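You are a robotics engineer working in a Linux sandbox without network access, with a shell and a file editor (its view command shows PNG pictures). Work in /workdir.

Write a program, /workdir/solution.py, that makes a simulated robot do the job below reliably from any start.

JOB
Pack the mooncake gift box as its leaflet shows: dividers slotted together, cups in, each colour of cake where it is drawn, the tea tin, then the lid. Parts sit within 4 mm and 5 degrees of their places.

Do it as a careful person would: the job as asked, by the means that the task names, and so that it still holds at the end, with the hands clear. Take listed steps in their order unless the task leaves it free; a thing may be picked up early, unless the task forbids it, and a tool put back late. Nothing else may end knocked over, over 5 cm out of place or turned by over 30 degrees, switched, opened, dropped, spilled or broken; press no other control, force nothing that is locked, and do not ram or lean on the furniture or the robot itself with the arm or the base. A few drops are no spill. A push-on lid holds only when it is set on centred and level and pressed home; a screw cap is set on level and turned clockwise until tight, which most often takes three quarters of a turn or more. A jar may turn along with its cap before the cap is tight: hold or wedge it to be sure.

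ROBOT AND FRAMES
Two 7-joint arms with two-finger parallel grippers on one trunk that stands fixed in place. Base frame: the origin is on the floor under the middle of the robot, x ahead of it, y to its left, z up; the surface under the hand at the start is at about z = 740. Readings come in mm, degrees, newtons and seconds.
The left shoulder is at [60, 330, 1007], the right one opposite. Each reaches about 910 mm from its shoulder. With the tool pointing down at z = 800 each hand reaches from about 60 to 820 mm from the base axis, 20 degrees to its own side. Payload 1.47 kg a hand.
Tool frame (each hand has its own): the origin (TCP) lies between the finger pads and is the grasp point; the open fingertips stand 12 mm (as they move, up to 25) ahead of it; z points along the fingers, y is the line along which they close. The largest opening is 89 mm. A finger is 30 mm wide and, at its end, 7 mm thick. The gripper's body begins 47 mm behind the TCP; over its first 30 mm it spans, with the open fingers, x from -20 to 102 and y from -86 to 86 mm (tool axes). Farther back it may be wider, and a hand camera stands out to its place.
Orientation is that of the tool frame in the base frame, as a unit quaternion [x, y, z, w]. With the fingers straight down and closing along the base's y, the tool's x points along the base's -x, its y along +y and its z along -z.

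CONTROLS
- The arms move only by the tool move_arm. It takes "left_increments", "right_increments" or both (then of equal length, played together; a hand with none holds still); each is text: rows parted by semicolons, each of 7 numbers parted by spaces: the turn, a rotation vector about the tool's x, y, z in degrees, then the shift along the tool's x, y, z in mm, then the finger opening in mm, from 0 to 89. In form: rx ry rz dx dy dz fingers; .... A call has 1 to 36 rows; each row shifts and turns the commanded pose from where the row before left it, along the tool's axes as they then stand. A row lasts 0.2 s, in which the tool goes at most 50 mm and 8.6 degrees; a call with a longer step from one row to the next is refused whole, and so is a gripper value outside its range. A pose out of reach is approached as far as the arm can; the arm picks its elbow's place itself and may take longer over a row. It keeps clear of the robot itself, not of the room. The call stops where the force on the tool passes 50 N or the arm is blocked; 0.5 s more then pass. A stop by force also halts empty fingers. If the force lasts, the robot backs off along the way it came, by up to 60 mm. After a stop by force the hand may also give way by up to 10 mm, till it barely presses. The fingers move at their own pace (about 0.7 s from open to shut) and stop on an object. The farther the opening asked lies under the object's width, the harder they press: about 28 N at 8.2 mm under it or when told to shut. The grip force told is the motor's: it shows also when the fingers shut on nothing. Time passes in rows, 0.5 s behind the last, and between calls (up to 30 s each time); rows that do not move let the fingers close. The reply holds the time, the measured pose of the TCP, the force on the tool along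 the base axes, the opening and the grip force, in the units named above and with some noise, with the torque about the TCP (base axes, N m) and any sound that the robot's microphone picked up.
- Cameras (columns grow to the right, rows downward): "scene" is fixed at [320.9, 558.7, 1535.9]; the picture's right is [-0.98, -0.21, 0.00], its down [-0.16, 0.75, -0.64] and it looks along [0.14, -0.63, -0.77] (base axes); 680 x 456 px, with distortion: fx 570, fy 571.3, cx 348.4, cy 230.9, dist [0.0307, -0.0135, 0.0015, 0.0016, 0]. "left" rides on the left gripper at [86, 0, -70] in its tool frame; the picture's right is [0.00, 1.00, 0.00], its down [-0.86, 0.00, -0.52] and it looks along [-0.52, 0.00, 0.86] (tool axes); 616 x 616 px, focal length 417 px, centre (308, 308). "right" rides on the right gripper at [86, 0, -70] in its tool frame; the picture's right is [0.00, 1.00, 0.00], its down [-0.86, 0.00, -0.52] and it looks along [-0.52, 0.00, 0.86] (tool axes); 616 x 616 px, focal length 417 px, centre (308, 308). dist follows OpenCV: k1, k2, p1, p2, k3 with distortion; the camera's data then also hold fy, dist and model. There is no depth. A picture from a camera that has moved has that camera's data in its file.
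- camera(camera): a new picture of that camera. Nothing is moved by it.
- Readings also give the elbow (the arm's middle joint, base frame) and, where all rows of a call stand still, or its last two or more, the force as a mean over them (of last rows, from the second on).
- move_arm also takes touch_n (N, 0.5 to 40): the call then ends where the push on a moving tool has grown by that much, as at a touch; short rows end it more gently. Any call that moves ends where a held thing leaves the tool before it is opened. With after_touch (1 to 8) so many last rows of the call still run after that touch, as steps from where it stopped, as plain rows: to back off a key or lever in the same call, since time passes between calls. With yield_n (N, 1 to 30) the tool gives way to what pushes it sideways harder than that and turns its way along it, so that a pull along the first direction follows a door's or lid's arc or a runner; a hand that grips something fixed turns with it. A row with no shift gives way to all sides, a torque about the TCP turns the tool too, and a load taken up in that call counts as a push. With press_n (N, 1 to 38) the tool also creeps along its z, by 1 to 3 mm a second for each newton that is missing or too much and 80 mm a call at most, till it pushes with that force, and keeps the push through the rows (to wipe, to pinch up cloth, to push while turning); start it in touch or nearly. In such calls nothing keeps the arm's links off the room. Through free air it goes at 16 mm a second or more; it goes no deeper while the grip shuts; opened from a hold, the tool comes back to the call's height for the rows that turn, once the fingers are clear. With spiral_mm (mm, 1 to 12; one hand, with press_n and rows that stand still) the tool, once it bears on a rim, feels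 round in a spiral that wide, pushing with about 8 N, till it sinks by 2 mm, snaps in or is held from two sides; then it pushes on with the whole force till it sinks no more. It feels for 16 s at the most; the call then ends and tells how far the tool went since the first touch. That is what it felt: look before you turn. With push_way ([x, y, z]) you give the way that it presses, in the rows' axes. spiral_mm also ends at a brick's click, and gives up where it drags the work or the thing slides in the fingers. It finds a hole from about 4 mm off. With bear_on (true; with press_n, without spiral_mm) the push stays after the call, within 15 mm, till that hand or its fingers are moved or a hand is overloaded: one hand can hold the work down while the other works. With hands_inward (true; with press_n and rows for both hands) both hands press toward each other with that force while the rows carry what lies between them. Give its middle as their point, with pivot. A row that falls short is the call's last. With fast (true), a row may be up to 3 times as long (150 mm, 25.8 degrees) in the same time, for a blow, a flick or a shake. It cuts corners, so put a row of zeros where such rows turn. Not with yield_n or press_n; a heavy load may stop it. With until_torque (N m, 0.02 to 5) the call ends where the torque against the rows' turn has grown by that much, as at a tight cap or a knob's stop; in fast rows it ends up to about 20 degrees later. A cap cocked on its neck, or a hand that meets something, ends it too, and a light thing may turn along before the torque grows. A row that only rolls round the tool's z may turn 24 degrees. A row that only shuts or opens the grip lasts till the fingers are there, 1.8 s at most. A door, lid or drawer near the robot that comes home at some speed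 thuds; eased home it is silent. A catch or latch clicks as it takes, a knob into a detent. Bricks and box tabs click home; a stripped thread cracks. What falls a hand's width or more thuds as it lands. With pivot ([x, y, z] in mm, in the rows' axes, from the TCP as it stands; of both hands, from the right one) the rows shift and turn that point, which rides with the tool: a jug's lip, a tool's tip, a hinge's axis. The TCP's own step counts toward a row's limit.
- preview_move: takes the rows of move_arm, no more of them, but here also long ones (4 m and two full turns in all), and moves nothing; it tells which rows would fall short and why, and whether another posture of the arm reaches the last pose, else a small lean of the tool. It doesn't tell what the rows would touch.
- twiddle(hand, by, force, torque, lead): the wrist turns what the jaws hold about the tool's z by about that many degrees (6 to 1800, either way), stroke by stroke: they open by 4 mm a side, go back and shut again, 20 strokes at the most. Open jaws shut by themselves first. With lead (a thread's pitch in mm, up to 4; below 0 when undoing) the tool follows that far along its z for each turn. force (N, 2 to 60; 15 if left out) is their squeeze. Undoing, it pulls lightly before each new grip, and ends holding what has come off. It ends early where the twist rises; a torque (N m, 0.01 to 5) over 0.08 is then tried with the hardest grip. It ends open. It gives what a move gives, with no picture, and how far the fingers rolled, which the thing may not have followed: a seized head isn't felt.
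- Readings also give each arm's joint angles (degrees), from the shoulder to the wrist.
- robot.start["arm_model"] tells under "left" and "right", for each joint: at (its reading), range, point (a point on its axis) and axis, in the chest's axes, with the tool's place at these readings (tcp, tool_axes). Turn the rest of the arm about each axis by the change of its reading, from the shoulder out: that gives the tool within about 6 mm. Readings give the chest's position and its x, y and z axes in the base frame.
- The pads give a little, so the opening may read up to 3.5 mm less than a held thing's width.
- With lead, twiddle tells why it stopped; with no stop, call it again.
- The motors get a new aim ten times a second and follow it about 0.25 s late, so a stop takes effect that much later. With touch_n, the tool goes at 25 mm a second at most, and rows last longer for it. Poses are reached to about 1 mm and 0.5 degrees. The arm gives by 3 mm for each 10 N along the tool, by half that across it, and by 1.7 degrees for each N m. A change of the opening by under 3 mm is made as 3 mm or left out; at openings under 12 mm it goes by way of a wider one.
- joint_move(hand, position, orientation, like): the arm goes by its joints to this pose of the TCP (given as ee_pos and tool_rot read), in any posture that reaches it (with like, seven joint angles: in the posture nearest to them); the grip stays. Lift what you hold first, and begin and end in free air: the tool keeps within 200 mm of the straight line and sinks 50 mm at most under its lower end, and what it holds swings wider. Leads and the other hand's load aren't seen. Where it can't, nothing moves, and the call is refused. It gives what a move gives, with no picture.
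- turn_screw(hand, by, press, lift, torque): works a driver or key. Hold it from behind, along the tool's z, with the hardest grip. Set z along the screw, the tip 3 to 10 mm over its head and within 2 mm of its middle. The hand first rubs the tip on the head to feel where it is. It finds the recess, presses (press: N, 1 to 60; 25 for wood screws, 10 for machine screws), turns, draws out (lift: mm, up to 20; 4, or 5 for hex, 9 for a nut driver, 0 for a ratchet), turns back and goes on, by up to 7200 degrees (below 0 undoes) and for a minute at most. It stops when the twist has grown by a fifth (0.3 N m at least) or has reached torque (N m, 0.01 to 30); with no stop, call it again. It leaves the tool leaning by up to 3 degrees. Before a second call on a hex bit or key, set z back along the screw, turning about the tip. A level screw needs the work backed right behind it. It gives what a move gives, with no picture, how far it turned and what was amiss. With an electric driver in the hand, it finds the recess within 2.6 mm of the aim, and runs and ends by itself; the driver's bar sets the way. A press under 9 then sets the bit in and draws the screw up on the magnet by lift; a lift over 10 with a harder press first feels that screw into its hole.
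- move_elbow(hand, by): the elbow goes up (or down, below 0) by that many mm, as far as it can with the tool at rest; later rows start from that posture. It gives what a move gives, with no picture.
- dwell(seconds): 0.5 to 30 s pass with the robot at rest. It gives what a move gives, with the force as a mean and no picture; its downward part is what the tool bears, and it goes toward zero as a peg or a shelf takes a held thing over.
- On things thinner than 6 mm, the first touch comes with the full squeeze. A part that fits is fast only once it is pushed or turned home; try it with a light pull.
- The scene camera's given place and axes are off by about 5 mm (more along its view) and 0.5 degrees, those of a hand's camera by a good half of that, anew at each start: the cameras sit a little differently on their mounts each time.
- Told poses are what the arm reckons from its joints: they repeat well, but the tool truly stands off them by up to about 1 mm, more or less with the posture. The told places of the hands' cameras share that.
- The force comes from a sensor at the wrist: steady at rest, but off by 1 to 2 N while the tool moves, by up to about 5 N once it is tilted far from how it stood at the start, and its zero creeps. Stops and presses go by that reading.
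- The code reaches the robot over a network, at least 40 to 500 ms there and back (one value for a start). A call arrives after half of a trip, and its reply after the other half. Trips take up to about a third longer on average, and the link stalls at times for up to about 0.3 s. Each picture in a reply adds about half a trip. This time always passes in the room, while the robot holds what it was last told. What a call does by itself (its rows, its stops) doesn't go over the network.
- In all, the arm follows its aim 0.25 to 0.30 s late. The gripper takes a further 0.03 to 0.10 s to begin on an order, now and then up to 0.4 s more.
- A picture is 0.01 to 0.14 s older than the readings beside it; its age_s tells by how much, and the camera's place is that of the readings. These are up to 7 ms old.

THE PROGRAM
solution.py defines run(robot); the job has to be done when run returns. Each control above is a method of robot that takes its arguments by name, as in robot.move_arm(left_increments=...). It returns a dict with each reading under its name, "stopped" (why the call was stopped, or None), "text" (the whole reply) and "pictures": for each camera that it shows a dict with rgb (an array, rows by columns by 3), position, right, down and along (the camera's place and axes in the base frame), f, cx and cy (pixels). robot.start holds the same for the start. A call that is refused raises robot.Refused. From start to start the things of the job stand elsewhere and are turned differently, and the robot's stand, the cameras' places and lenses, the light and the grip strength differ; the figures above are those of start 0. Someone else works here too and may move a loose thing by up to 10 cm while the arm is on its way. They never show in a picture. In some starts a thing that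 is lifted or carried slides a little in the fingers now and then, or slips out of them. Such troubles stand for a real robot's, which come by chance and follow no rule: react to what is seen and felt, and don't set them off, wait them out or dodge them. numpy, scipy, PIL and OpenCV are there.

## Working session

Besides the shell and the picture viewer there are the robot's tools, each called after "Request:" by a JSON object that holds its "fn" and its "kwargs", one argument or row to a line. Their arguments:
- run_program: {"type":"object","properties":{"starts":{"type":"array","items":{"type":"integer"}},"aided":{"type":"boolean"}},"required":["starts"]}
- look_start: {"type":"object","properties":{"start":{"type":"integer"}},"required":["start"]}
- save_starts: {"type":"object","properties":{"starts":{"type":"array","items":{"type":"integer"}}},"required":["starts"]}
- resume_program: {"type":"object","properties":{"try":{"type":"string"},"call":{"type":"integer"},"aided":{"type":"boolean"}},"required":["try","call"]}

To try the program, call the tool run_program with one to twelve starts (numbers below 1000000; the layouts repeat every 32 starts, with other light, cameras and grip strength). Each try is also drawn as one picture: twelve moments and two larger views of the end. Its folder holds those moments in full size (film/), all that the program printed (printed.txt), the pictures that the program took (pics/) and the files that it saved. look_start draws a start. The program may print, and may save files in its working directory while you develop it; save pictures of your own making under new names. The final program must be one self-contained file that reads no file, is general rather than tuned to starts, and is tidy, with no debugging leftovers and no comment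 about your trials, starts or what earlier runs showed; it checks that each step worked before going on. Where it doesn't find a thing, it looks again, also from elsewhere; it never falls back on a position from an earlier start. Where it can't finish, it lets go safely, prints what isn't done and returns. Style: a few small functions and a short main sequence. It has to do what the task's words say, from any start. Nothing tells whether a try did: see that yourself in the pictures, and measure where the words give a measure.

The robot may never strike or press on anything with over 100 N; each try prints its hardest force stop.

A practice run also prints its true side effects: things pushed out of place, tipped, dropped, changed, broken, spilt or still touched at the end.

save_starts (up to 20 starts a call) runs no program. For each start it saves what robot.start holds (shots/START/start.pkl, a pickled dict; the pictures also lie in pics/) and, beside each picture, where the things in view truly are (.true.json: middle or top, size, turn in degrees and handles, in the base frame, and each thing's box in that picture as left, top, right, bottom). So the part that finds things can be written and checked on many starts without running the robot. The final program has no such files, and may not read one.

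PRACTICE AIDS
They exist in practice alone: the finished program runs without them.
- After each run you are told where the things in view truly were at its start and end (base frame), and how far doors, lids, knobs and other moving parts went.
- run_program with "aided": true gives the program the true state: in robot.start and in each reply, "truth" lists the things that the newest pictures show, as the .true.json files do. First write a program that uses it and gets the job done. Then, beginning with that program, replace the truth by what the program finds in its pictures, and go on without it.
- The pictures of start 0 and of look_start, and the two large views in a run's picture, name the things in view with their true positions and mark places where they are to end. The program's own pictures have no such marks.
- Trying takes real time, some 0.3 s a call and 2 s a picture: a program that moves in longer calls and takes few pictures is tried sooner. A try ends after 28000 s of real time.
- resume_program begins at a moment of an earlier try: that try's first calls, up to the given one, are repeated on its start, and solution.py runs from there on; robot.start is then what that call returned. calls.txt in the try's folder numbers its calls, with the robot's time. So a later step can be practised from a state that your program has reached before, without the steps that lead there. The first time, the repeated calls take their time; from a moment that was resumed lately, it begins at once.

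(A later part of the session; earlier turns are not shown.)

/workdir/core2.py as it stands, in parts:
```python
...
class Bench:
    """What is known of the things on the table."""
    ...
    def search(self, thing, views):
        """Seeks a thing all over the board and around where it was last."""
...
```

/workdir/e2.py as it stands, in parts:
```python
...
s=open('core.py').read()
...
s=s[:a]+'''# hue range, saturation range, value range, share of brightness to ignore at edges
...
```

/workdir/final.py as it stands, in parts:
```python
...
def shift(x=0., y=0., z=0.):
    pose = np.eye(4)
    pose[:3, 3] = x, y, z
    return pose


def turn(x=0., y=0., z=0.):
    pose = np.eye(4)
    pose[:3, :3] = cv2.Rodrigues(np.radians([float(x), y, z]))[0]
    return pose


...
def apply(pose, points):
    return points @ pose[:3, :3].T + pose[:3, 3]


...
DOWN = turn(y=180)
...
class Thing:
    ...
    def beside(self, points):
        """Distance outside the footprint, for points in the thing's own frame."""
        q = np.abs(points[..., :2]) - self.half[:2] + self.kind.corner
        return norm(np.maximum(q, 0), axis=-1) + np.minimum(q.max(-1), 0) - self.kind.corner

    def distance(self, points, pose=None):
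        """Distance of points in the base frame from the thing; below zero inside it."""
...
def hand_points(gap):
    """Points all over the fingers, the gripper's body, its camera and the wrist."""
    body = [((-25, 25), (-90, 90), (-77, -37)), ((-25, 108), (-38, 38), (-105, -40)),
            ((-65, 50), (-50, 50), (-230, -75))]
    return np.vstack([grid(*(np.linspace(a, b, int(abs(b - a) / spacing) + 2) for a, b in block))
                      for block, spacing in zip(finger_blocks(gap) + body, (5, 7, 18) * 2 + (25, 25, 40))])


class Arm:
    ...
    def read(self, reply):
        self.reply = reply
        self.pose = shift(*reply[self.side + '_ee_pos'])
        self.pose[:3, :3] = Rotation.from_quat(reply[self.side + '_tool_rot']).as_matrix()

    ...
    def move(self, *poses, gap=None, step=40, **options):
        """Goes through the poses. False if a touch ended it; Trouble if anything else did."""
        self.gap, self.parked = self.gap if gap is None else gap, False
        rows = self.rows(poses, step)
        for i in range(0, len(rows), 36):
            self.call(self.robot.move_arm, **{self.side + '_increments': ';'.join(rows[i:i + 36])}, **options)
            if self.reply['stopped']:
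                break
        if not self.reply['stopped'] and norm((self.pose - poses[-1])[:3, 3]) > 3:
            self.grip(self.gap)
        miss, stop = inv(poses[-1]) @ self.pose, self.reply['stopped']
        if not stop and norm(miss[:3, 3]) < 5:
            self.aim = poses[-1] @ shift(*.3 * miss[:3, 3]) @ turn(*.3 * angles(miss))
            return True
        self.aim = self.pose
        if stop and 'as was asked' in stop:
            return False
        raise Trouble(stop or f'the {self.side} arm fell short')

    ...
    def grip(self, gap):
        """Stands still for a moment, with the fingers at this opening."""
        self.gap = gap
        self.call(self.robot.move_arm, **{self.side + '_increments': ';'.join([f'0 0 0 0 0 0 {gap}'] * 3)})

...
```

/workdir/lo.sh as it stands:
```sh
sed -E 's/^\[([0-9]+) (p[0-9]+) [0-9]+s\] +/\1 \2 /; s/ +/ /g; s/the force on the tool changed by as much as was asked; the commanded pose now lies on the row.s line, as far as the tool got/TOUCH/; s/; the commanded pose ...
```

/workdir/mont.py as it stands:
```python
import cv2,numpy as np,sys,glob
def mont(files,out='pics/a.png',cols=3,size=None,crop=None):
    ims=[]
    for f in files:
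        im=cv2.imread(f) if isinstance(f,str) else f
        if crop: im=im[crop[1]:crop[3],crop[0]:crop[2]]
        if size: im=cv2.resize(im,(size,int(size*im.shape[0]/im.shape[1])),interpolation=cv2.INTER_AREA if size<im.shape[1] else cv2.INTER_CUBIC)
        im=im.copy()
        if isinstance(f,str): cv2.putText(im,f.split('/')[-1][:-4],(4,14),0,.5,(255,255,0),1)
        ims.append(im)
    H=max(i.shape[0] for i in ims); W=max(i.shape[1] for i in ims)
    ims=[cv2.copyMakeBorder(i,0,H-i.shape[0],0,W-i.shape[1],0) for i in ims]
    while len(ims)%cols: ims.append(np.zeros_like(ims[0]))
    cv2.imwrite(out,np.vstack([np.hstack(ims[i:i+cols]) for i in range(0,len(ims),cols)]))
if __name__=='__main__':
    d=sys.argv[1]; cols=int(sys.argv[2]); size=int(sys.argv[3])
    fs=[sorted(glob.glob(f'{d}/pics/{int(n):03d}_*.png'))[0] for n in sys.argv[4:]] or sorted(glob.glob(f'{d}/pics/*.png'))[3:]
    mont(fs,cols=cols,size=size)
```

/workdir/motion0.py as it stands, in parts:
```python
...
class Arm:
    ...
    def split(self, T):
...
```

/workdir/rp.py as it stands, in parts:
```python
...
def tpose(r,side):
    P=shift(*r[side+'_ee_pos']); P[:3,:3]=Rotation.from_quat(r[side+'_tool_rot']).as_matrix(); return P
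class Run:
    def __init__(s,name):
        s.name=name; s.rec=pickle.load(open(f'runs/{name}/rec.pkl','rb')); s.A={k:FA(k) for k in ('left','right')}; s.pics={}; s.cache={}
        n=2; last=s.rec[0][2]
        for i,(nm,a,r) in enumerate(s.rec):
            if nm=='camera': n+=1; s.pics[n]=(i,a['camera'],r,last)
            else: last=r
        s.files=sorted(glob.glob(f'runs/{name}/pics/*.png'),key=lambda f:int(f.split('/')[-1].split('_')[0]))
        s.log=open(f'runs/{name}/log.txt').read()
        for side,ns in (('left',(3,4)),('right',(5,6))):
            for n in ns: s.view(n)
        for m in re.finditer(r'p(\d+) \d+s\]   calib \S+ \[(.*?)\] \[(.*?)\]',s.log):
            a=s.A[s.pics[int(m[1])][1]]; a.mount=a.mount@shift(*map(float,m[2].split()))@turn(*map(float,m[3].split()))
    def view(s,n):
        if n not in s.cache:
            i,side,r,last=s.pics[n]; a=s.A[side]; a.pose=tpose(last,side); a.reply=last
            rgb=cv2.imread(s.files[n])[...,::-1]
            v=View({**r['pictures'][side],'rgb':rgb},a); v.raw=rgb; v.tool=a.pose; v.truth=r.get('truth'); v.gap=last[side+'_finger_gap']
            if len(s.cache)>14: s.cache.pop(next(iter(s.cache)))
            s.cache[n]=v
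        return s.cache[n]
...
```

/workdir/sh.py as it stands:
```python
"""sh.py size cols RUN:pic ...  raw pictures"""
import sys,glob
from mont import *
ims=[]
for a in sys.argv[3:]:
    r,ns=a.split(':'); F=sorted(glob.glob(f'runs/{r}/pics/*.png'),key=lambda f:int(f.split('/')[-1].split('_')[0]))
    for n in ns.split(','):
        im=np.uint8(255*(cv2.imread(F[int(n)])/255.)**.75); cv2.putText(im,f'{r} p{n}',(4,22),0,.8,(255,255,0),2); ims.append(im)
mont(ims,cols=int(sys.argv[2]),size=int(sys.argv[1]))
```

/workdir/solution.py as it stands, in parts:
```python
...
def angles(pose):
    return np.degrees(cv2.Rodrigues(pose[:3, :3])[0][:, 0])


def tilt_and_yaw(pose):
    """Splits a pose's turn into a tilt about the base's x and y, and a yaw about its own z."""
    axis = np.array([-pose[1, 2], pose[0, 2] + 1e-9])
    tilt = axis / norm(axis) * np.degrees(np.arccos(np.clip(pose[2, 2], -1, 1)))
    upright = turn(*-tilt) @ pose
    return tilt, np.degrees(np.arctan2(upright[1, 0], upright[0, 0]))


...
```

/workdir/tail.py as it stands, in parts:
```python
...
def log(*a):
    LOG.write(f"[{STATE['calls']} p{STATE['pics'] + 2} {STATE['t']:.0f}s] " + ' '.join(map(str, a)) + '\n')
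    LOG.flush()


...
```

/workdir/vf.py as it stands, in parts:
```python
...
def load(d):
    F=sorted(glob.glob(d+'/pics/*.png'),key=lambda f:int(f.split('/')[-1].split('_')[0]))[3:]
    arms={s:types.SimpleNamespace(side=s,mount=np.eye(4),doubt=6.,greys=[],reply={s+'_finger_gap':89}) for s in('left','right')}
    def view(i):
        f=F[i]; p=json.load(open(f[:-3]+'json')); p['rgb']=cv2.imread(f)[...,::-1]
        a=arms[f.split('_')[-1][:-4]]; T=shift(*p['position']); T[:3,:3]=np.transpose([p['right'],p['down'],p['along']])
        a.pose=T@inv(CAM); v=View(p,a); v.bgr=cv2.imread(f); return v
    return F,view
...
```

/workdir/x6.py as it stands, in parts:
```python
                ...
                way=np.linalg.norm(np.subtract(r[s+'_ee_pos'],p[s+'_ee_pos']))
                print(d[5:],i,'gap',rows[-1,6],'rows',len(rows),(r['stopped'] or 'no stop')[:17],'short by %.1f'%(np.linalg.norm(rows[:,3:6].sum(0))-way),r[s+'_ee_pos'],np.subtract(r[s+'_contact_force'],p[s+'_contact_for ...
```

```bash
cd /workdir && cat > k10.py <<'E'
import glob,re,sys,collections
S=collections.defaultdict(collections.Counter)
for f in sorted(glob.glob('runs/0*/log.txt')):
    if f[5:8]<sys.argv[1]: continue
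    L=open(f).read().split('\n')
    for i,l in enumerate(L):
        m=re.search(r'held (.*?) [\d.]+ moved (\[.*?\]).*?ERR (\[.*?\]) truetilt (\d+)',l)
        if not m: continue
        k='cup' if 'cup' in m[1] else 'cake' if 'cake' in m[1] else m[1]
        n=0; res=None; zs=[]
        for x in L[i+1:]:
            if 'stop:' in x: n+=1; zs.append(re.search(r'\[[-\d.]+, [-\d.]+, ([\d.]+)\]',x)[1])
            if 'TROUBLE' in x: res='fail' if 'go down' in x else 'other'; break
            if ' grip ' in x: res='ok'; break
        if res=='ok' and zs and float(zs[-1])<float(re.search(r'([\d.]+) *\] \[',x[20:])[1])+2: n-=1
        S[k][(res,n)]+=1
        if 'divider' in k and (n or int(m[4])>0 or abs(float(m[3][1:-1].split()[2]))>2): print(f[5:-8],k,res,n,'moved',m[2],'ERR',m[3],'tilt',m[4],zs[:1],zs[-1:])
for k in S: print(k,dict(S[k]))
E
python3 k10.py 021; python3 - <<'E'
import os; os.chdir('/workdir')
from rp import *
b=Bench(); b.box.pose=shift(521,3.4,776)@turn(z=5); 
T=shift(669,17.8,794)@turn(z=135)@turn(y=58)@DOWN
P=apply(T,hand_points(51)); print('hollow',b.box.distance(P).min(), 'inside volume', ((b.box.beside(apply(inv(b.box.pose),P))<0)&(P[:,2]<800)).sum())
E
```

```text
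021_start4 long divider ok 0 moved [ 1.7 -0.2  0. ] ERR [ 1.1 -0.7 -0.6] tilt 1 [] []
021_start4 short divider ok 2 moved [-0.6 -0.1  0. ] ERR [ 0.3 -0.2  1.5] tilt 0 ['846.2'] ['845.7']
021_start44 short divider ok 1 moved [-0.2 -0.1 -0. ] ERR [ 0.5 -0.3 -0.7] tilt 0 ['816.9'] ['816.9']
021_start47 long divider ok 2 moved [ 0.   0.2 -0. ] ERR [-0.5 -0.6  0.6] tilt 0 ['829.5'] ['844.5']
021_start49 short divider ok 3 moved [ 0.5 -0.2 -0. ] ERR [ 0.2  0.3 -0.3] tilt 0 ['830.1'] ['844.6']
021_start50 short divider ok 0 moved [0.6 0.  0. ] ERR [ 0.1 -0.4 -0.2] tilt 1 [] []
021_start51 short divider ok 3 moved [0.1 0.1 0. ] ERR [-0.  -0.3 -0.3] tilt 0 ['829.3'] ['843.2']
022_start51 short divider fail 11 moved [-0.3  0.1 -0. ] ERR [ 0.4  0.3 13.3] tilt 2 ['815.2'] ['814.8']
022_start52 long divider ok 0 moved [ 0.1 -0.   0. ] ERR [ 0.3  1.1 -0.5] tilt 1 [] []
022_start52 short divider ok 1 moved [-0.4  0.   0. ] ERR [ 0.6  0.1 -0.4] tilt 0 ['844.3'] ['844.3']
022_start53 short divider ok 7 moved [0.9 0.1 0. ] ERR [ 1.4 -0.7 -0.3] tilt 1 ['843.7'] ['802.5']
022_start56 long divider ok 1 moved [ 1.2 -0.   0. ] ERR [-0.4  0.4 -1. ] tilt 1 ['844.1'] ['844.1']
022_start58 short divider ok 3 moved [0.7 0.2 0. ] ERR [ 0.  -0.7 -0.1] tilt 0 ['830.6'] ['845.4']
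022_start58 short divider ok 7 moved [-0.1  0.2  0. ] ERR [ 0.7 -1.  -0.3] tilt 1 ['844.6'] ['843.8']
022_start59 long divider ok 1 moved [ 0.8 -0.   0. ] ERR [ -28.3 -248.9   80.1] tilt 0 ['843.3'] ['843.3']
022_start59 short divider fail 11 moved [-0.4  0.2  0. ] ERR [-0.6 -0.8 -0.6] tilt 0 ['843.5'] ['841.9']
022_start59 short divider fail 11 moved [-0.3  0.2  0. ] ERR [ 0.1 -0.4 -0.5] tilt 0 ['844.1'] ['843.7']
022_start59 short divider fail 11 moved [-0.2  0.1 -0. ] ERR [-1.9 -1.9 76.9] tilt 0 ['844.5'] ['844.1']
022_start59 short divider fail 11 moved [-0.   0.1 -0. ] ERR [-1.3 -2.1 76.6] tilt 0 ['845.4'] ['844.7']
022_start59 short divider fail 11 moved [-0.4  0.1  0. ] ERR [-2.  -2.4 76.4] tilt 0 ['849.9'] ['847.9']
022_start59 short divider fail 11 moved [-0.5  0.1 -0. ] ERR [-1.7 -3.1 76.4] tilt 0 ['847.5'] ['846.5']
022_start59 short divider fail 11 moved [-0.7 -0.   0. ] ERR [-1.8 -2.3 77. ] tilt 0 ['848.0'] ['846.7']
023_start59 short divider ok 1 moved [0.4 0.1 0. ] ERR [ 0.6 -0.5 -0.5] tilt 0 ['844.5'] ['844.5']
023_start60 long divider ok 1 moved [ 0.4 -0.1  0. ] ERR [-0.  -0.4 -0.7] tilt 0 ['843.3'] ['843.3']
023_start60 short divider ok 3 moved [0.8 0.  0. ] ERR [ 0.9 -0.7 -1.1] tilt 0 ['829.0'] ['843.9']
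023_start60 short divider ok 1 moved [ 1.2 -0.   0. ] ERR [ 0.8 -1.2 -0.2] tilt 0 ['844.3'] ['844.3']
023_start61 long divider ok 1 moved [ 0.9 -0.1  0. ] ERR [0.7 1.1 1.9] tilt 2 ['844.3'] ['806.9']
023_start62 short divider ok 0 moved [-1.1  0.3 -0. ] ERR [ 0.9 -0.8 -0.9] tilt 1 [] []
023_start63 short divider ok 1 moved [-0.2 -0.1  0. ] ERR [ 0.9  0.1 -0.6] tilt 0 ['843.8'] ['801.9']
023_start66 long divider ok 4 moved [-0.8  0.1  0. ] ERR [-0.2  0.3  0.2] tilt 0 ['829.6'] ['834.2']
023_start66 short divider ok 0 moved [0.9 0.1 0. ] ERR [ 0.3 -0.3 -0.9] tilt 1 [] []
023_start69 short divider ok 0 moved [-1.5 -0.  -0. ] ERR [-0.4  0.3  2.6] tilt 4 ['807.4'] ['807.4']
023_start70 short divider ok 0 moved [-0.7  0.   0. ] ERR [0.3 0.3 1.2] tilt 3 ['806.4'] ['806.4']
023_start71 long divider ok 7 moved [-0.1  0.1  0. ] ERR [1.3 1.  4.4] tilt 3 ['843.7'] ['812.2']
024_start73 long divider ok 1 moved [0.1 0.  0. ] ERR [0.7 1.1 0.4] tilt 0 ['844.0'] ['844.0']
024_start73 short divider ok 1 moved [-0.7  0.2  0. ] ERR [ 0.6 -0.6  2. ] tilt 2 ['843.9'] ['805.4']
024_start77 short divider ok 0 moved [-0.4  0.1 -0. ] ERR [ 0.3 -0.2 -0.7] tilt 1 [] []
024_start77 short divider fail 11 moved [0.1 0.  0. ] ERR [-38.7  -2.1  -0.5] tilt 0 ['842.8'] ['840.0']
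024_start77 short divider ok 0 moved [-0.9  0.1 -0. ] ERR [ 1.   0.4 -1.2] tilt 1 [] []
024_start87 long divider ok 3 moved [-0.9  0.1  0. ] ERR [ 0.2 -0.4  0.4] tilt 1 ['829.9'] ['802.7']
032_start1004 short divider fail 11 moved [ 0.2  0.2 -0. ] ERR [ 0.2 -0.4 -1.6] tilt 0 ['843.7'] ['843.2']
032_start1006 long divider ok 1 moved [-0.1 -0.1  0. ] ERR [-0.6 -1.2  5.1] tilt 4 ['827.6'] ['811.8']
032_start1006 short divider fail 11 moved [-1.4  0.1 -0. ] ERR [-1.2 -0.8  4. ] tilt 4 ['817.2'] ['842.9']
034_start7 short divider ok 1 moved [-1.3 -0.  -0. ] ERR [-0.3 -0.   2.4] tilt 3 ['842.7'] ['807.4']
034_start7 short divider ok 1 moved [-0.2 -0.   0. ] ERR [-0.8 -0.2  0. ] tilt 0 ['844.3'] ['805.7']
035_start12 short divider ok 2 moved [-0.6  0.1 -0. ] ERR [1.  0.1 0.6] tilt 0 ['845.2'] ['802.3']
035_start12 short divider ok 3 moved [ 0.3 -0.1  0. ] ERR [ 1.1 -0.2 -0.2] tilt 0 ['829.8'] ['844.8']
035_start21 long divider fail 11 moved [-0.2  0.1  0. ] ERR [-0.4  1.6  5. ] tilt 3 ['843.0'] ['837.0']
035_start7 long divider ok 0 moved [-1.4 -0.   0. ] ERR [-0.5 -0.1  4.2] tilt 2 ['808.9'] ['808.9']
035_start7 short divider ok 0 moved [-0.   0.1  0. ] ERR [-0.2 -0.2  0.4] tilt 1 ['801.4'] ['801.4']
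long divider {('ok', 0): 31, ('ok', 2): 1, ('ok', 1): 6, ('ok', 4): 1, ('ok', 7): 1, ('other', 0): 3, ('ok', 3): 1, ('fail', 11): 1}
short divider {('ok', 0): 61, ('ok', 2): 2, ('ok', 1): 8, ('ok', 3): 5, ('fail', 11): 11, ('ok', 7): 2}
cup {('ok', 0): 199, ('fail', 11): 1, ('other', 0): 6}
cake {('ok', 0): 242, ('other', 0): 7, ('ok', 1): 1, ('fail', 11): 9, ('ok', 5): 1}
tea tin {('ok', 0): 46}
lid {('ok', 0): 36}
hollow 0.09981993615758711 inside volume 9
```

```bash
cd /workdir && cat > k11.py <<'E'
from rp import *
np.set_printoptions(precision=2)
for name in sys.argv[1:]:
    rec=pickle.load(open(f'runs/{name}/rec.pkl','rb')); log=open(f'runs/{name}/log.txt').read()
    for m in re.finditer(r'\[(\d+) p\d+ \d+s\]   held (\w+) divider.*?ERR (\[.*?\]) truetilt (\d+)',log):
        i=int(m[1]); side=rec[i][1]['camera']; T0=tpose(rec[i-1][2],side); prev=rec[i-1][2]; out=[]
        for nm,a,r in rec[i+1:]:
            if nm!='move_arm' or r[side+'_finger_gap']>6: break
            if 'touch_n' in a:
                T=tpose(r,side); d=(inv(T0)@T)[:3,3]
                if norm(d[:2])>30: break
                F=T0[:3,:3].T@np.subtract(r[side+'_contact_force'],prev[side+'_contact_force']); M=T0[:3,:3].T@np.subtract(r[side+'_torque'],prev[side+'_torque'])
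                out.append(f"  {'T' if r['stopped'] else '-'} xy {d[0]:5.1f} {d[1]:5.1f} z {T[2,3]:.1f} Fz {F[2]:4.1f} M {M[0]:5.2f} {M[1]:5.2f}"); last=r
            prev=r
        if len(out)>1: print(name,m[2],m[3],m[4]); print('\n'.join(out))
print(last['text'][:600])
E
python3 k11.py 035_start21 032_start1004 032_start1006 035_start12 023_start71 023_start60 024_start87 022_start58
```

```text
035_start21 long [-0.4  1.6  5. ] 3
  T xy  -0.7   0.0 z 843.0 Fz -0.1 M -0.02  0.03
  T xy  -0.9  -0.6 z 842.6 Fz -0.6 M  0.02  0.04
  T xy   0.9  -0.3 z 842.2 Fz -0.4 M  0.06  0.01
  T xy  -0.1   1.6 z 841.2 Fz -0.2 M  0.00  0.06
  T xy  -0.2  -1.3 z 840.9 Fz -0.0 M  0.01 -0.02
  T xy  -2.8  -0.1 z 839.4 Fz -0.2 M  0.03 -0.02
  T xy   2.4   0.1 z 839.4 Fz  0.0 M  0.01  0.04
  T xy  -1.4   1.6 z 838.7 Fz  0.4 M -0.07  0.14
  T xy   1.2  -2.8 z 838.2 Fz -0.0 M  0.01 -0.08
  T xy  -1.7  -2.0 z 836.9 Fz -0.3 M -0.05  0.06
  T xy   1.7   2.4 z 837.0 Fz  0.0 M  0.07  0.08
032_start1004 short [ 0.2 -0.4 -1.6] 0
  T xy   1.7  -0.1 z 843.7 Fz -0.7 M -0.02  0.05
  T xy  -0.9  -0.0 z 843.0 Fz -0.4 M -0.02 -0.02
  T xy   2.3   0.1 z 843.7 Fz -0.6 M  0.01 -0.04
  T xy   1.7   2.0 z 843.6 Fz -1.5 M -0.03  0.08
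  T xy   1.0  -1.5 z 830.1 Fz -0.0 M -0.05 -0.04
  T xy  -1.5  -0.7 z 843.5 Fz -1.2 M -0.01 -0.12
  T xy   3.3  -0.4 z 843.6 Fz -1.5 M -0.04  0.09
  T xy  -0.3   1.4 z 828.3 Fz -0.0 M -0.00  0.01
  T xy   2.8  -2.2 z 843.1 Fz -0.7 M  0.01  0.03
  T xy  -0.9  -2.3 z 832.0 Fz -0.6 M -0.01 -0.03
  T xy   2.6   1.4 z 843.2 Fz -0.8 M -0.06  0.02
032_start1006 long [-0.6 -1.2  5.1] 4
  T xy  -0.2  -0.1 z 827.6 Fz  0.1 M  0.03  0.01
  T xy  -0.4  -0.3 z 811.8 Fz -1.1 M -0.01 -0.19
032_start1006 short [-1.2 -0.8  4. ] 4
  T xy  -1.1   0.6 z 817.2 Fz  1.6 M  0.02  0.02
  T xy  -2.1   1.6 z 817.9 Fz  1.6 M -0.00  0.00
  T xy  -0.2   0.7 z 843.7 Fz -0.2 M  0.02 -0.03
  T xy  -1.9   2.4 z 843.1 Fz  0.0 M  0.05  0.04
  T xy  -1.2  -0.6 z 843.5 Fz -0.8 M -0.02  0.03
  T xy  -4.2   0.6 z 827.8 Fz -0.0 M -0.01  0.04
  T xy   1.1   0.8 z 843.4 Fz -0.4 M -0.01  0.03
  T xy  -2.3   2.4 z 842.6 Fz -1.4 M -0.12  0.07
  T xy  -0.1  -0.9 z 842.9 Fz -1.0 M -0.01  0.06
  T xy  -2.8  -0.8 z 842.5 Fz -0.6 M  0.00  0.01
  T xy   0.2   2.3 z 842.9 Fz -0.8 M -0.03  0.03
035_start12 short [1.  0.1 0.6] 0
  T xy  -1.0   0.6 z 845.2 Fz -0.1 M -0.04 -0.05
  T xy  -1.2   0.2 z 844.2 Fz  0.2 M -0.03  0.06
  T xy   1.1   0.5 z 802.3 Fz -0.4 M -0.01  0.03
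035_start12 short [ 1.1 -0.2 -0.2] 0
  T xy  -0.2  -0.3 z 829.8 Fz -0.0 M  0.01 -0.01
  T xy  -2.6   0.1 z 844.4 Fz -0.5 M  0.02 -0.09
  T xy   1.1   0.0 z 844.8 Fz -1.1 M  0.01  0.02
  - xy  -0.3   2.1 z 801.6 Fz  0.0 M  0.01  0.01
023_start71 long [1.3 1.  4.4] 3
  T xy  -0.2   0.4 z 843.7 Fz -0.3 M  0.00 -0.04
  T xy  -1.3   0.1 z 843.9 Fz -0.1 M -0.05  0.05
  T xy   1.9   0.2 z 843.0 Fz -0.8 M -0.06  0.01
  T xy  -0.6   1.7 z 842.3 Fz -0.4 M -0.07  0.03
  T xy   0.4  -1.7 z 842.3 Fz -0.3 M  0.00 -0.01
  T xy  -2.7   0.6 z 819.3 Fz -0.2 M  0.01 -0.01
  T xy   2.7  -0.4 z 842.6 Fz -0.5 M -0.03 -0.03
  T xy  -1.9   1.8 z 812.2 Fz -1.8 M -0.00 -0.19
023_start60 long [-0.  -0.4 -0.7] 0
  T xy   0.3  -0.0 z 843.3 Fz  0.0 M -0.00 -0.02
  - xy  -0.7  -0.2 z 802.1 Fz -0.1 M -0.08  0.05
023_start60 short [ 0.9 -0.7 -1.1] 0
  T xy   1.0   0.5 z 829.0 Fz  0.1 M  0.02 -0.01
  T xy  -0.4  -0.1 z 843.3 Fz -0.6 M  0.03 -0.00
  T xy   3.1  -0.3 z 843.9 Fz -1.1 M -0.04  0.06
  - xy   1.7   2.0 z 801.8 Fz -0.1 M  0.00  0.04
023_start60 short [ 0.8 -1.2 -0.2] 0
  T xy   1.4  -0.1 z 844.3 Fz -0.7 M  0.05 -0.00
  - xy   0.2   0.8 z 801.7 Fz -0.2 M -0.01  0.03
024_start87 long [ 0.2 -0.4  0.4] 1
  T xy  -0.1  -1.2 z 829.9 Fz -0.3 M  0.01  0.01
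  T xy  -1.7  -1.4 z 845.5 Fz -0.3 M  0.02  0.04
  T xy   1.8  -0.8 z 843.4 Fz -0.8 M  0.04  0.01
  T xy  -0.2   1.1 z 802.7 Fz -0.3 M  0.04 -0.04
022_start58 short [ 0.  -0.7 -0.1] 0
  T xy   1.9   0.9 z 830.6 Fz  0.4 M  0.01 -0.02
  T xy   0.5   0.1 z 844.9 Fz -1.0 M -0.01 -0.06
  T xy   3.5   0.2 z 845.4 Fz  0.0 M  0.01  0.01
  - xy   1.2   2.6 z 801.6 Fz -0.8 M  0.06  0.08
022_start58 short [ 0.7 -1.  -0.3] 1
  T xy  -0.1  -0.2 z 844.6 Fz -0.5 M -0.10  0.06
  T xy  -1.4  -0.4 z 829.9 Fz -0.1 M  0.04 -0.01
  T xy   1.4  -1.0 z 844.2 Fz -0.2 M  0.04 -0.03
  T xy  -0.5   0.7 z 843.6 Fz -1.5 M -0.03  0.06
  T xy  -1.0  -2.0 z 831.0 Fz  0.4 M  0.05 -0.02
  T xy  -2.9  -0.6 z 845.1 Fz -0.2 M  0.02  0.02
  T xy   1.9  -0.3 z 843.8 Fz -1.2 M -0.04  0.03
  - xy  -2.1   1.5 z 801.7 Fz -0.3 M  0.04 -0.02
t: 306.1
left_ee_pos: [467.2, -60.4, 801.7]
left_tool_rot: [0.031, 1.0, -0.002, 0.0]
left_contact_force: [0.0, -0.4, 0.6]
left_torque: [0.06, -0.1, 0.01]
left_finger_gap: 2.6
left_grasp_force: 24.6
left_joint angles: [-1.9, 45.3, 54.9, 102.6, -44.2, 56.3, -112.1]
left_elbow: [291.0, 294.9, 1192.1]
right_ee_pos: [400.1, -400.2, 1080.0]
right_tool_rot: [0.708, -0.707, -0.002, -0.001]
right_contact_force: [0.0, 0.4, 0.3]
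right_torque: [-0.06, 0.02, 0.0]
right_finger_gap: 88.8
right_grasp_force: 0.1
right_joint angles: [-10.2, -25.3, -1.2, 122.7, -0.4, 82.7, 78.6]
right_elbow: [-17.0, -317.1, 1293
```

```bash
cd /workdir && for r in 024_start87 035_start12 032_start1004 023_start66; do sh lo.sh $r | grep "stop:.*8[23][0-9]\.[0-9]\] "; done; python3 sh.py 616 2 035_start12:8,10,12,21
```

```text
86 p33 stop: stopped in row 13 (left hand): TOUCH [569.6, -111.4, 829.9] [-0.6, 0.1, 0.3]
965 p314 stop: stopped in row 12 (left hand): TOUCH [569.5, -92.3, 836.7] [0.0, 0.2, 1.0]
121 p37 stop: stopped in row 13 (left hand): TOUCH [515.2, -22.6, 829.8] [0.6, -0.2, -0.3]
1024 p313 stop: stopped in row 12 (left hand): TOUCH [542.6, -55.7, 836.0] [0.4, 1.1, -1.1]
126 p37 stop: stopped in row 13 (left hand): TOUCH [515.1, -22.5, 830.1] [-0.3, 0.1, -0.4]
144 p37 stop: stopped in row 14 (left hand): TOUCH [516.2, -19.6, 828.3] [-0.1, -0.3, -0.3]
156 p37 stop: stopped in row 12 (left hand): TOUCH [517.0, -23.2, 832.0] [0.1, -0.6, 0.2]
53 p21 stop: stopped in row 14 (left hand): TOUCH [538.3, -120.0, 829.6] [0.0, 0.1, 0.0]
66 p21 stop: stopped in row 11 (left hand): TOUCH [535.5, -119.8, 834.2] [0.0, 0.1, 0.9]
651 p195 stop: stopped in row 12 (left hand): TOUCH [538.4, -100.6, 835.8] [0.0, 0.1, -0.8]
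```

View /workdir/pics/a.png

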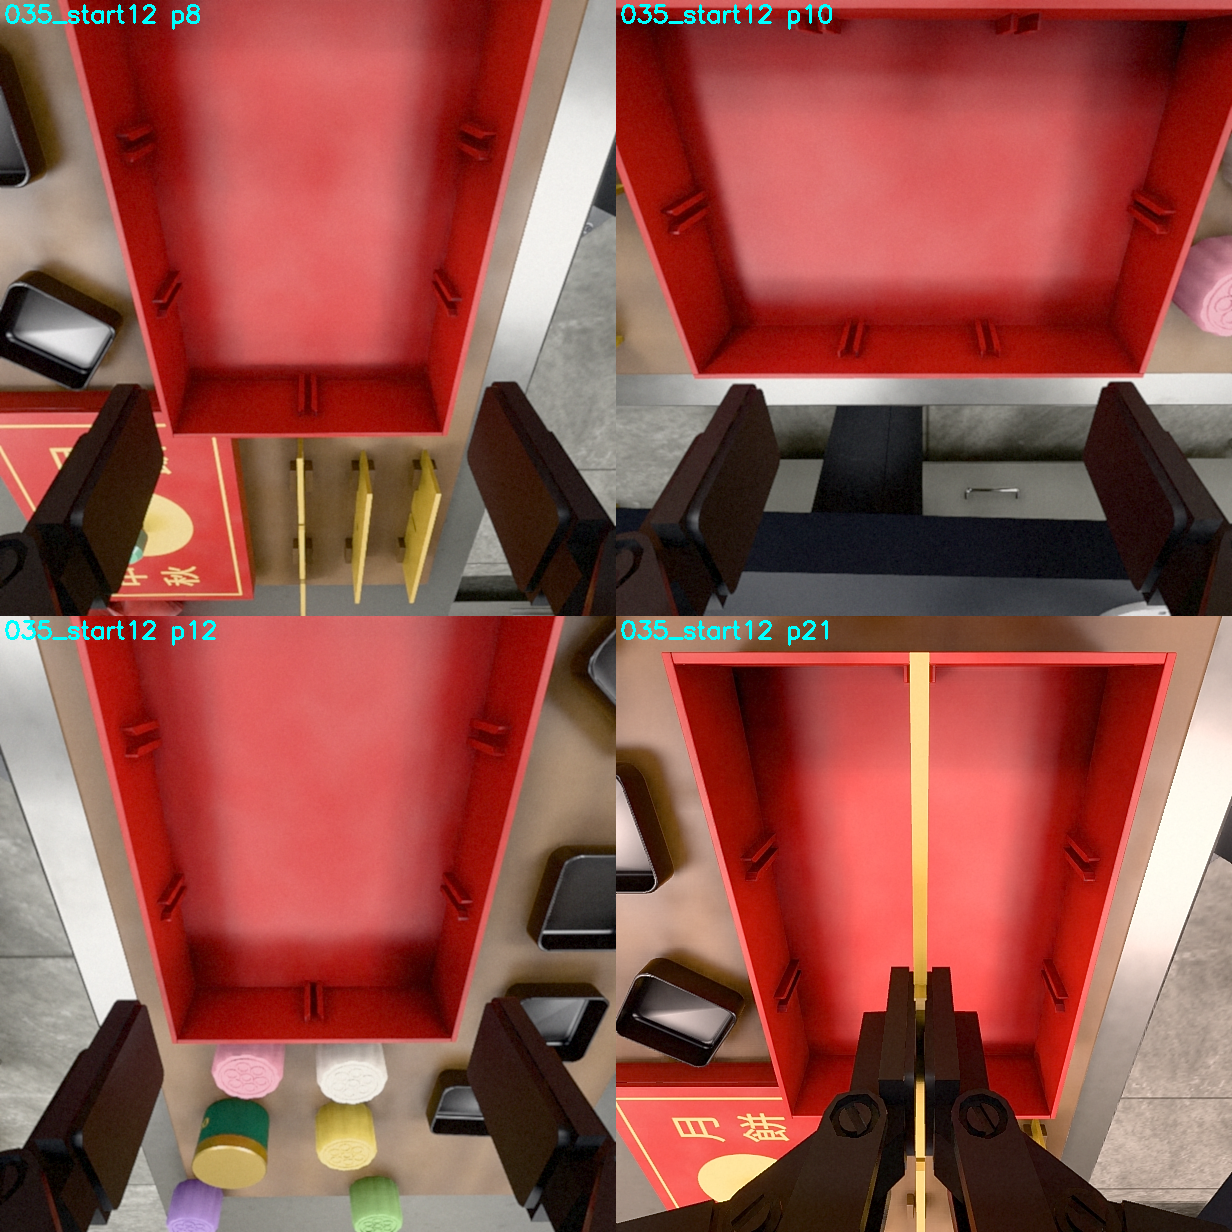

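```bash
cd /workdir && sed -n 98,104p runs/035_start21/calls.txt; cp final.py solution.py; cat >> solution.py <<'E'


def run(robot):
    np.set_printoptions(suppress=True, precision=1)
    a, b = Arm(robot, 'left'), Arm(robot, 'right')
    a.gap = 0
    def tell(what):
        r = robot.camera(camera='left')
        t = [t for t in r['truth'] if t['name'] == 'long divider']
        print(what, a.pose[:3, 3], a.reply['left_contact_force'], a.reply['left_torque'], a.reply['left_grasp_force'], [(k['centre'], k['tilt'], k['yaw']) for k in t])
    tell('at stop')
    robot.camera(camera='scene')
    goal = a.pose.copy(); goal[:3, 3] = 469.5, 145.7, 797
    for n in (6, 10, 15, 20):
        ok = a.move(goal, step=2.5, touch_n=n)
        tell(f'{n} {ok}')
        if ok or a.pose[2, 3] < 800:
            break
    a.grip(15)
    a.move(shift(z=70) @ a.aim, step=15)
    tell('free')
E
```

```text
98 161.0 s move_arm
99 162.2 s move_arm
100 165.3 s move_arm
101 170.1 s move_arm
102 171.5 s move_arm
103 173.3 s move_arm
104 174.1 s move_arm
```

Request:
{"fn": "resume_program", "kwargs": {
  "try": "035_start21",
  "call": 101,
  "aided": true
}}

```text
start 21: the program crashed; ended at 179 s after 10 calls; force stops 0; side effects: gift long is still touched; picture: runs/036_start21/film.png
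truly, at the start (base frame, mm): long divider middle [471.0, 165.0, 770.0], turned -94.0 degrees; short divider middle [381.0, 172.0, 770.0], turned -94.0 degrees; short divider middle [426.0, 169.0, 770.0], turned -94.0 degrees; cake cup middle [625.0, -47.0, 761.0], turned 152.0 degrees; mooncake middle [469.0, -418.0, 767.0], turned 33.0 degrees; cake cup middle [614.0, -139.0, 761.0], turned 141.0 degrees; mooncake middle [332.0, -236.0, 767.0], turned 175.0 degrees; cake cup middle [624.0, -228.0, 761.0], turned 177.0 degrees; mooncake middle [341.0, -414.0, 767.0], turned 65.0 degrees; cake cup middle [563.0, -381.0, 761.0], turned 161.0 degrees; mooncake middle [471.0, -241.0, 767.0], turned 104.0 degrees; cake cup middle [647.0, -435.0, 761.0], turned 55.0 degrees; mooncake middle [316.0, -142.0, 763.0], turned -165.0 degrees; tea tin middle [407.0, -332.0, 772.0], turned -122.0 degrees; mooncake box lid middle [595.0, 141.0, 774.0], turned -94.0 degrees; mooncake box middle [448.0, -84.0, 776.0], turned -94.0 degrees
truly, at the end (base frame, mm): long divider middle [472.0, 165.0, 770.0], turned -94.0 degrees; short divider middle [381.0, 172.0, 770.0], turned -94.0 degrees; short divider middle [426.0, 169.0, 770.0], turned -94.0 degrees; cake cup middle [625.0, -47.0, 761.0], turned 152.0 degrees; mooncake middle [469.0, -418.0, 767.0], turned 33.0 degrees; cake cup middle [614.0, -139.0, 761.0], turned 141.0 degrees; mooncake middle [332.0, -236.0, 767.0], turned 175.0 degrees; cake cup middle [624.0, -228.0, 761.0], turned 177.0 degrees; mooncake middle [341.0, -414.0, 767.0], turned 65.0 degrees; cake cup middle [563.0, -381.0, 761.0], turned 161.0 degrees; mooncake middle [471.0, -241.0, 767.0], turned 104.0 degrees; cake cup middle [647.0, -435.0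, 761.0], turned 55.0 degrees; mooncake middle [316.0, -142.0, 763.0], turned -165.0 degrees; tea tin middle [407.0, -332.0, 772.0], turned -122.0 degrees; mooncake box lid middle [595.0, 141.0, 774.0], turned -94.0 degrees; mooncake box middle [447.0, -79.0, 776.0], turned -94.0 degrees
at stop [469.3 145.2 829.7] [-0.2, 1.2, 0.3] [-0.01, -0.06, -0.01] 18.4 [([470.0, 162.0, 792.0], 10, -94.0)]
6 False [468.6 144.8 827.6] [-0.3, 0.5, -0.8] [-0.08, -0.04, -0.01] 17.7 [([469.0, 162.0, 791.0], 8, -94.0)]
10 False [470.6 145.8 803.7] [-0.7, 0.2, 0.8] [0.07, -0.08, 0.02] 18.5 [([471.0, 165.0, 770.0], 1, -94.0)]
15 False [470.6 146.  803.8] [-0.9, 0.2, 1.0] [0.09, -0.08, 0.02] 17.7 [([472.0, 165.0, 770.0], 0, -94.0)]
Traceback (most recent call last):
  File "solution.py", line 874, in run
    ok = a.move(goal, step=2.5, touch_n=n)
  File "solution.py", line 244, in move
    raise Trouble(stop or f'the {self.side} arm fell short')
<run_path>.Trouble: the left arm fell short
```

```bash
cd /workdir && cp final_v1.py solution.py && cat > k12.py <<'E'
from rp import *
np.set_printoptions(precision=2)
V=lambda s:np.array([float(x) for x in s.split()])
A=[]
for f in sorted(glob.glob('runs/0*/rec.pkl')):
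    name=f.split('/')[1]
    if name<sys.argv[1] or name[:3]=='024': continue
    rec=pickle.load(open(f,'rb')); log=open(f'runs/{name}/log.txt').read()
    for m in re.finditer(r'PLAN (\w+) divider.* to \[(.*?)\]\n(?:.*\n){1,4}?\[(\d+) p\d+ \d+s\]   held \w+ divider \S+ moved \[(.*?)\].*truetilt (\d+) dyaw (\S+) \|.*\n.*hoverbox.*dyaw (\S+)',log):
        i=int(m[3]); side=rec[i][1]['camera']
        if int(m[5])>1: continue
        bx=[t for t in rec[i][2]['truth'] if t['name']=='mooncake box']
        if not bx: continue
        yaw=bx[0]['yaw']+float(m[7]); T0=tpose(rec[i-1][2],side); ty=tilt_and_yaw(T0@DOWN)[1]; yaw+=90*round((ty-yaw)/90)
        G=shift(*V(m[2]))@turn(z=yaw); al,L=(20,107) if m[1]=='long' else (25,72)
        for nm,a,r in rec[i+1:]:
            if nm!='move_arm' or r[side+'_finger_gap']>6: break
            if 'touch_n' in a:
                E=inv(G)@tpose(r,side)@DOWN@shift(al,0,-27)@shift(*V(m[4])); e=apply(E,np.array([[L,0,-18],[-L,0,-18.]]))
                if norm(E[:2,3])>20: break
                z=r[side+'_ee_pos'][2]; k=0 if z>838 else 1 if z>812 else 2
                A.append((m[1]=='long',k,e[:,0].mean(),e[0,1],e[1,1],*angles(E),tpose(prev,side)[2,3],first if 0 else 0))
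                if k==1: print(name,m[1],z,np.array(A[-1][2:8]))
            prev=r
A=np.array(A,float)
for lg in 1,0:
    for k in 0,1,2:
        a=A[(A[:,0]==lg)&(A[:,1]==k)]
        if len(a): print('long' if lg else 'short',['rim','rib','down'][k],len(a),'mean',a[:,2:8].mean(0),'sd',a[:,2:8].std(0))
        if k==0: print('   x',np.sort(a[:,2]).round(1))
E
python3 k12.py 021
```

```text
021_start44 short 816.9 [ 0.07 -0.38 -0.25  0.    0.11 -0.05]
021_start47 long 829.5 [-0.61  0.2  -0.84  0.07  0.41  0.28]
021_start49 short 830.1 [ 0.48 -0.32  0.63 -0.11  0.   -0.38]
021_start51 short 829.3 [-0.34  0.73 -0.39  0.23 -0.01  0.44]
022_start53 short 829.6 [ 1.55  0.05 -0.49  0.12 -0.23  0.22]
022_start53 short 830.7 [ 0.71 -0.61 -1.16  0.23 -0.11  0.22]
022_start58 short 830.6 [-0.08  0.78 -0.01  0.12 -0.11  0.32]
022_start58 short 829.9 [ 1.24  0.4  -0.26  0.13 -0.34  0.26]
022_start58 short 831.0 [ 0.84 -1.22 -1.88  0.01 -0.34  0.26]
022_start59 short 819.6 [ 1.46 -0.4  -0.69 -0.11 -0.23  0.11]
022_start59 short 819.8 [ 2.32  3.42  2.27  0.35 -0.1   0.46]
022_start59 short 837.0 [ 2.11 -0.86 -1.73 -0.21 -0.47  0.34]
022_start59 short 818.4 [ 1.99  0.77  0.87 -0.   -0.   -0.04]
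022_start59 short 818.4 [ 1.23  1.51  1.62  0.   -0.11 -0.04]
022_start59 short 832.2 [-0.06 -1.52 -1.7   0.13 -0.34  0.07]
022_start59 short 831.3 [ 1.14 -0.83 -1.3   0.23  0.01  0.19]
023_start60 short 829.0 [-0.01  0.17  0.35 -0.24  0.33 -0.07]
023_start66 long 829.6 [-1.13  0.06 -1.45 -0.16  0.16  0.4 ]
023_start66 long 834.2 [-0.61  1.81  2.41  0.08 -0.24 -0.16]
032_start1004 short 830.1 [-0.01 -1.72 -1.37  0.    0.11 -0.14]
032_start1004 short 828.3 [ 1.5   0.85  1.19 -0.35 -0.22 -0.14]
032_start1004 short 832.0 [ 1.94 -2.62 -1.99  0.11 -0.   -0.25]
034_start2 short 816.4 [-0.4   0.39  0.14  0.34  0.    0.1 ]
034_start2 short 816.5 [ 0.1  -0.2   0.08  0.11 -0.   -0.11]
035_start12 short 829.8 [ 0.03 -0.8  -0.35 -0.12 -0.23 -0.18]
long rim 6 mean [-0.18  0.22 -0.31  0.01  0.1   0.14] sd [1.26 0.58 0.6  0.16 0.46 0.17]
   x [-1.8 -1.4 -0.8  0.1  1.1  1.7]
long rib 3 mean [-0.78  0.69  0.04 -0.    0.11  0.17] sd [0.24 0.79 1.69 0.11 0.27 0.24]
long down 33 mean [ 0.06 -0.18  0.07  0.02  0.01 -0.07] sd [0.63 0.58 0.66 0.2  0.16 0.21]
short rim 107 mean [-0.07 -0.   -0.09  0.03  0.02  0.04] sd [1.72 1.19 1.13 0.22 0.24 0.24]
   x [-3.1 -3.1 -2.9 -2.9 -2.6 -2.5 -2.4 -2.3 -2.2 -2.2 -2.1 -2.1 -2.1 -2.1 -2.  -2.  -1.9 -1.9 -1.9 -1.9 -1.8 -1.7 -1.7 -1.7 -1.7 -1.6 -1.6 -1.6 -1.6 -1.4 -1.4 -1.4 -1.4 -1.3 -1.3 -1.2 -1.1 -1.1 -0.7
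 -0.7 -0.7 -0.7 -0.6 -0.6 -0.6 -0.5 -0.5 -0.5 -0.5 -0.5 -0.5 -0.4 -0.4 -0.4 -0.3 -0.2 -0.2 -0.1 -0.1 -0.  -0.  -0.   0.   0.1  0.1  0.2  0.3  0.3  0.4  0.7  0.9  0.9  1.   1.   1.1  1.1  1.2  1.2
  1.4  1.4  1.5  1.6  1.6  1.7  1.7  1.8  1.9  1.9  1.9  2.   2.1  2.1  2.2  2.2  2.3  2.3  2.3  2.4  2.4  2.6  2.6  2.7  2.8  2.9  3.3  3.4  3.5]
short rib 22 mean [ 0.81 -0.11 -0.29  0.04 -0.1   0.07] sd [0.85 1.22 1.13 0.18 0.18 0.22]
short down 65 mean [ 0.27  0.15  0.16 -0.02 -0.02 -0.  ] sd [0.73 0.77 0.72 0.21 0.19 0.26]
```

```bash
cd /workdir && sh lo.sh 034_start2 | awk '/PLAN long/{on=1} /PLAN cup/{on=0} on' | grep -v "rebox\|hoverbox" | cut -c1-190; sh lo.sh 032_start1006 | awk '/PLAN long/{on=1} /TROUBLE/{exit} on' | grep -v "rebox\|hoverbox" | cut -c1-190 | head -16
```

```text
41 p20 PLAN long divider left lean 0 [-22.6 112.6 447.7] [-43.4 133.4 582. ] to [ 537.3 -100.7 774. ]
47 p20 grip 0 (1.4s): 2.9 17.5 [541.6 129.6 796.7] [0.0, -0.5, 0.6]
50 p21 held long divider 0.93 moved [-0.2 -0.1 0. ] [0. 0. 0.1] [ 536.8 -100.7 850.7] tilt 0 ERR [-0.2 -0.7 -0.3] truetilt 0 dyaw -0.0 | guess [ 536.6 -100.5 850.7] tilt 0 ERR [-0.4 -0.5 -0.
53 p21 grip 15 (1.4s): 14.7 0.1 [ 536.6 -119.7 801.9] [0.2, 0.0, 0.0]
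64 p26 track long divider True 0.83/0.68/0.77 [ 536.8 -100. 774. ] tilt 0 ERR [-0.2 -1. 0. ] truetilt 0 dyaw -0.2 togoal [0.6 0.2 0. ]
64 p26 PACKED long divider
68 p28 track short divider True 0.97/0.97/0.91 [452.3 149.5 770. ] tilt 0 ERR [ 0.3 -0.5 0. ] truetilt 0 dyaw 0.1
68 p28 PLAN short divider left lean 0 [-27.7 117.7 368.8] [-46. 45.9 575.5] to [ 537. -137.1 774. ]
74 p28 grip 0 (1.4s): 2.9 16.7 [451.5 124.6 796.9] [0.2, -0.1, 0.6]
77 p29 held short divider 0.82 moved [ 0.2 -0. 0. ] [-0. -0. 0.] [ 537. -137.3 850.9] tilt 0 ERR [ 0. -1.3 -0.1] truetilt 0 dyaw -0.1 | guess [ 536.8 -137.3 850.9] tilt 0 ERR [-0.2 -1.3 -0.1
80 p29 stop: stopped in row 19 (left hand): TOUCH [511.4, -137.1, 816.4] [0.1, 0.2, 1.0]
81 p29 grip 15 (1.4s): 14.7 0.0 [ 511.4 -137.1 816.4] [0.3, -0.2, 0.5]
93 p34 track short divider True 0.82/0.69/0.74 [ 536.7 -136.9 774. ] tilt 0 ERR [ 0.7 -0.9 0. ] truetilt 0 dyaw 0.0 togoal [-0.1 0.2 0. ]
93 p34 PACKED short divider
97 p36 track short divider True 0.97/0.97/0.92 [497.2 149.6 770. ] tilt 0 ERR [ 0.2 -0.4 0. ] truetilt 0 dyaw -0.0
97 p36 PLAN short divider left lean 0 [-25.2 115.2 408.8] [-41.1 41. 525.4] to [537. -64.2 774. ]
103 p36 grip 0 (1.6s): 2.9 16.8 [497. 124.1 797.1] [-0.3, -0.3, 0.2]
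106 p37 held short divider 0.85 moved [ 0.5 -0. 0. ] [0. 0. 0.] [537.4 -64.3 850.3] tilt 0 ERR [-0.6 -0.3 0.3] truetilt 0 dyaw -0.2 | guess [537. -64.3 850.3] tilt 0 ERR [-1. -0.3 0.3] truet
111 p37 stop: stopped in row 19 (left hand): TOUCH [511.6, -64.3, 816.5] [-0.1, -0.2, 0.6]
112 p37 grip 15 (1.4s): 14.7 0.1 [511.6 -64.4 816.6] [0.3, -0.3, 0.6]
124 p42 track short divider True 0.74/0.63/0.67 [537.2 -64.1 774. ] tilt 0 ERR [ 0.2 -1.1 0. ] truetilt 0 dyaw -0.1 togoal [0.2 0.1 0. ]
124 p42 PACKED short divider
135 p47 track cup for the yellow cake True 0.80/0.87/0.74 [721.4 -54.7 761. ] tilt 0 ERR [-0.6 0.3 0. ] truetilt 0 dyaw 0.1
41 p20 PLAN long divider left lean 0 [-11.2 95.1 442.8] [-36.2 120.2 514.2] to [536.7 1.8 774. ]
47 p20 grip 0 (1.4s): 2.8 25.0 [568.1 229.7 796.9] [0.2, -0.1, 0.2]
50 p21 held long divider 0.80 moved [-0.1 -0.1 0. ] [-0. 0. 0.2] [536.4 1.8 851.1] tilt 0 ERR [-0.6 -1.2 5.1] truetilt 4 dyaw 0.1 | guess [536.3 1.9 851.1] tilt 0 ERR [-0.7 -1.1 5.1] truetil
52 p21 stop: stopped in row 14 (left hand): TOUCH [534.5, -17.8, 827.6] [0.1, -0.1, -0.3]
58 p21 stop: stopped in row 21 (left hand): TOUCH [534.8, -17.6, 811.8] [0.1, -0.3, 0.9]
59 p21 grip 15 (1.4s): 14.8 0.0 [534.8 -17.4 812. ] [0.2, -0.2, -0.3]
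70 p26 track long divider True 0.92/0.84/0.84 [536.6 1.7 774. ] tilt 0 ERR [-0.4 -0.3 0. ] truetilt 0 dyaw 0.3 togoal [-0.5 0.3 0. ]
70 p26 PACKED long divider
74 p28 track short divider True 0.96/0.99/0.91 [524.7 255. 770. ] tilt 0 ERR [-0.3 -0. 0. ] truetilt 0 dyaw -0.1
74 p28 PLAN short divider left lean 0 [-12.2 96.1 398.5] [-38.9 33. 501.7] to [533.2 -34.2 774. ]
80 p28 grip 0 (1.7s): 2.8 25.3 [522.5 230.2 797.8] [0.1, -0.2, -0.4]
83 p29 held short divider 0.87 moved [-1.4 0.1 -0. ] [ 0. 0. -0.1] [531.8 -34.8 851. ] tilt 0 ERR [-1.2 -0.8 4. ] truetilt 4 dyaw 0.2 | guess [533.3 -35. 851. ] tilt 0 ERR [ 0.3 -1. 4. ] tru
87 p29 stop: stopped in row 18 (left hand): TOUCH [509.7, -32.0, 817.2] [0.2, -0.1, -2.0]
93 p29 stop: stopped in row 18 (left hand): TOUCH [510.8, -31.1, 817.9] [0.2, 0.0, -2.1]
99 p29 stop: stopped in row 8 (left hand): TOUCH [508.7, -31.8, 843.7] [0.1, -0.2, -0.2]
102 p29 stop: stopped in row 8 (left hand): TOUCH [510.6, -30.3, 843.1] [0.2, -0.7, -0.3]
```

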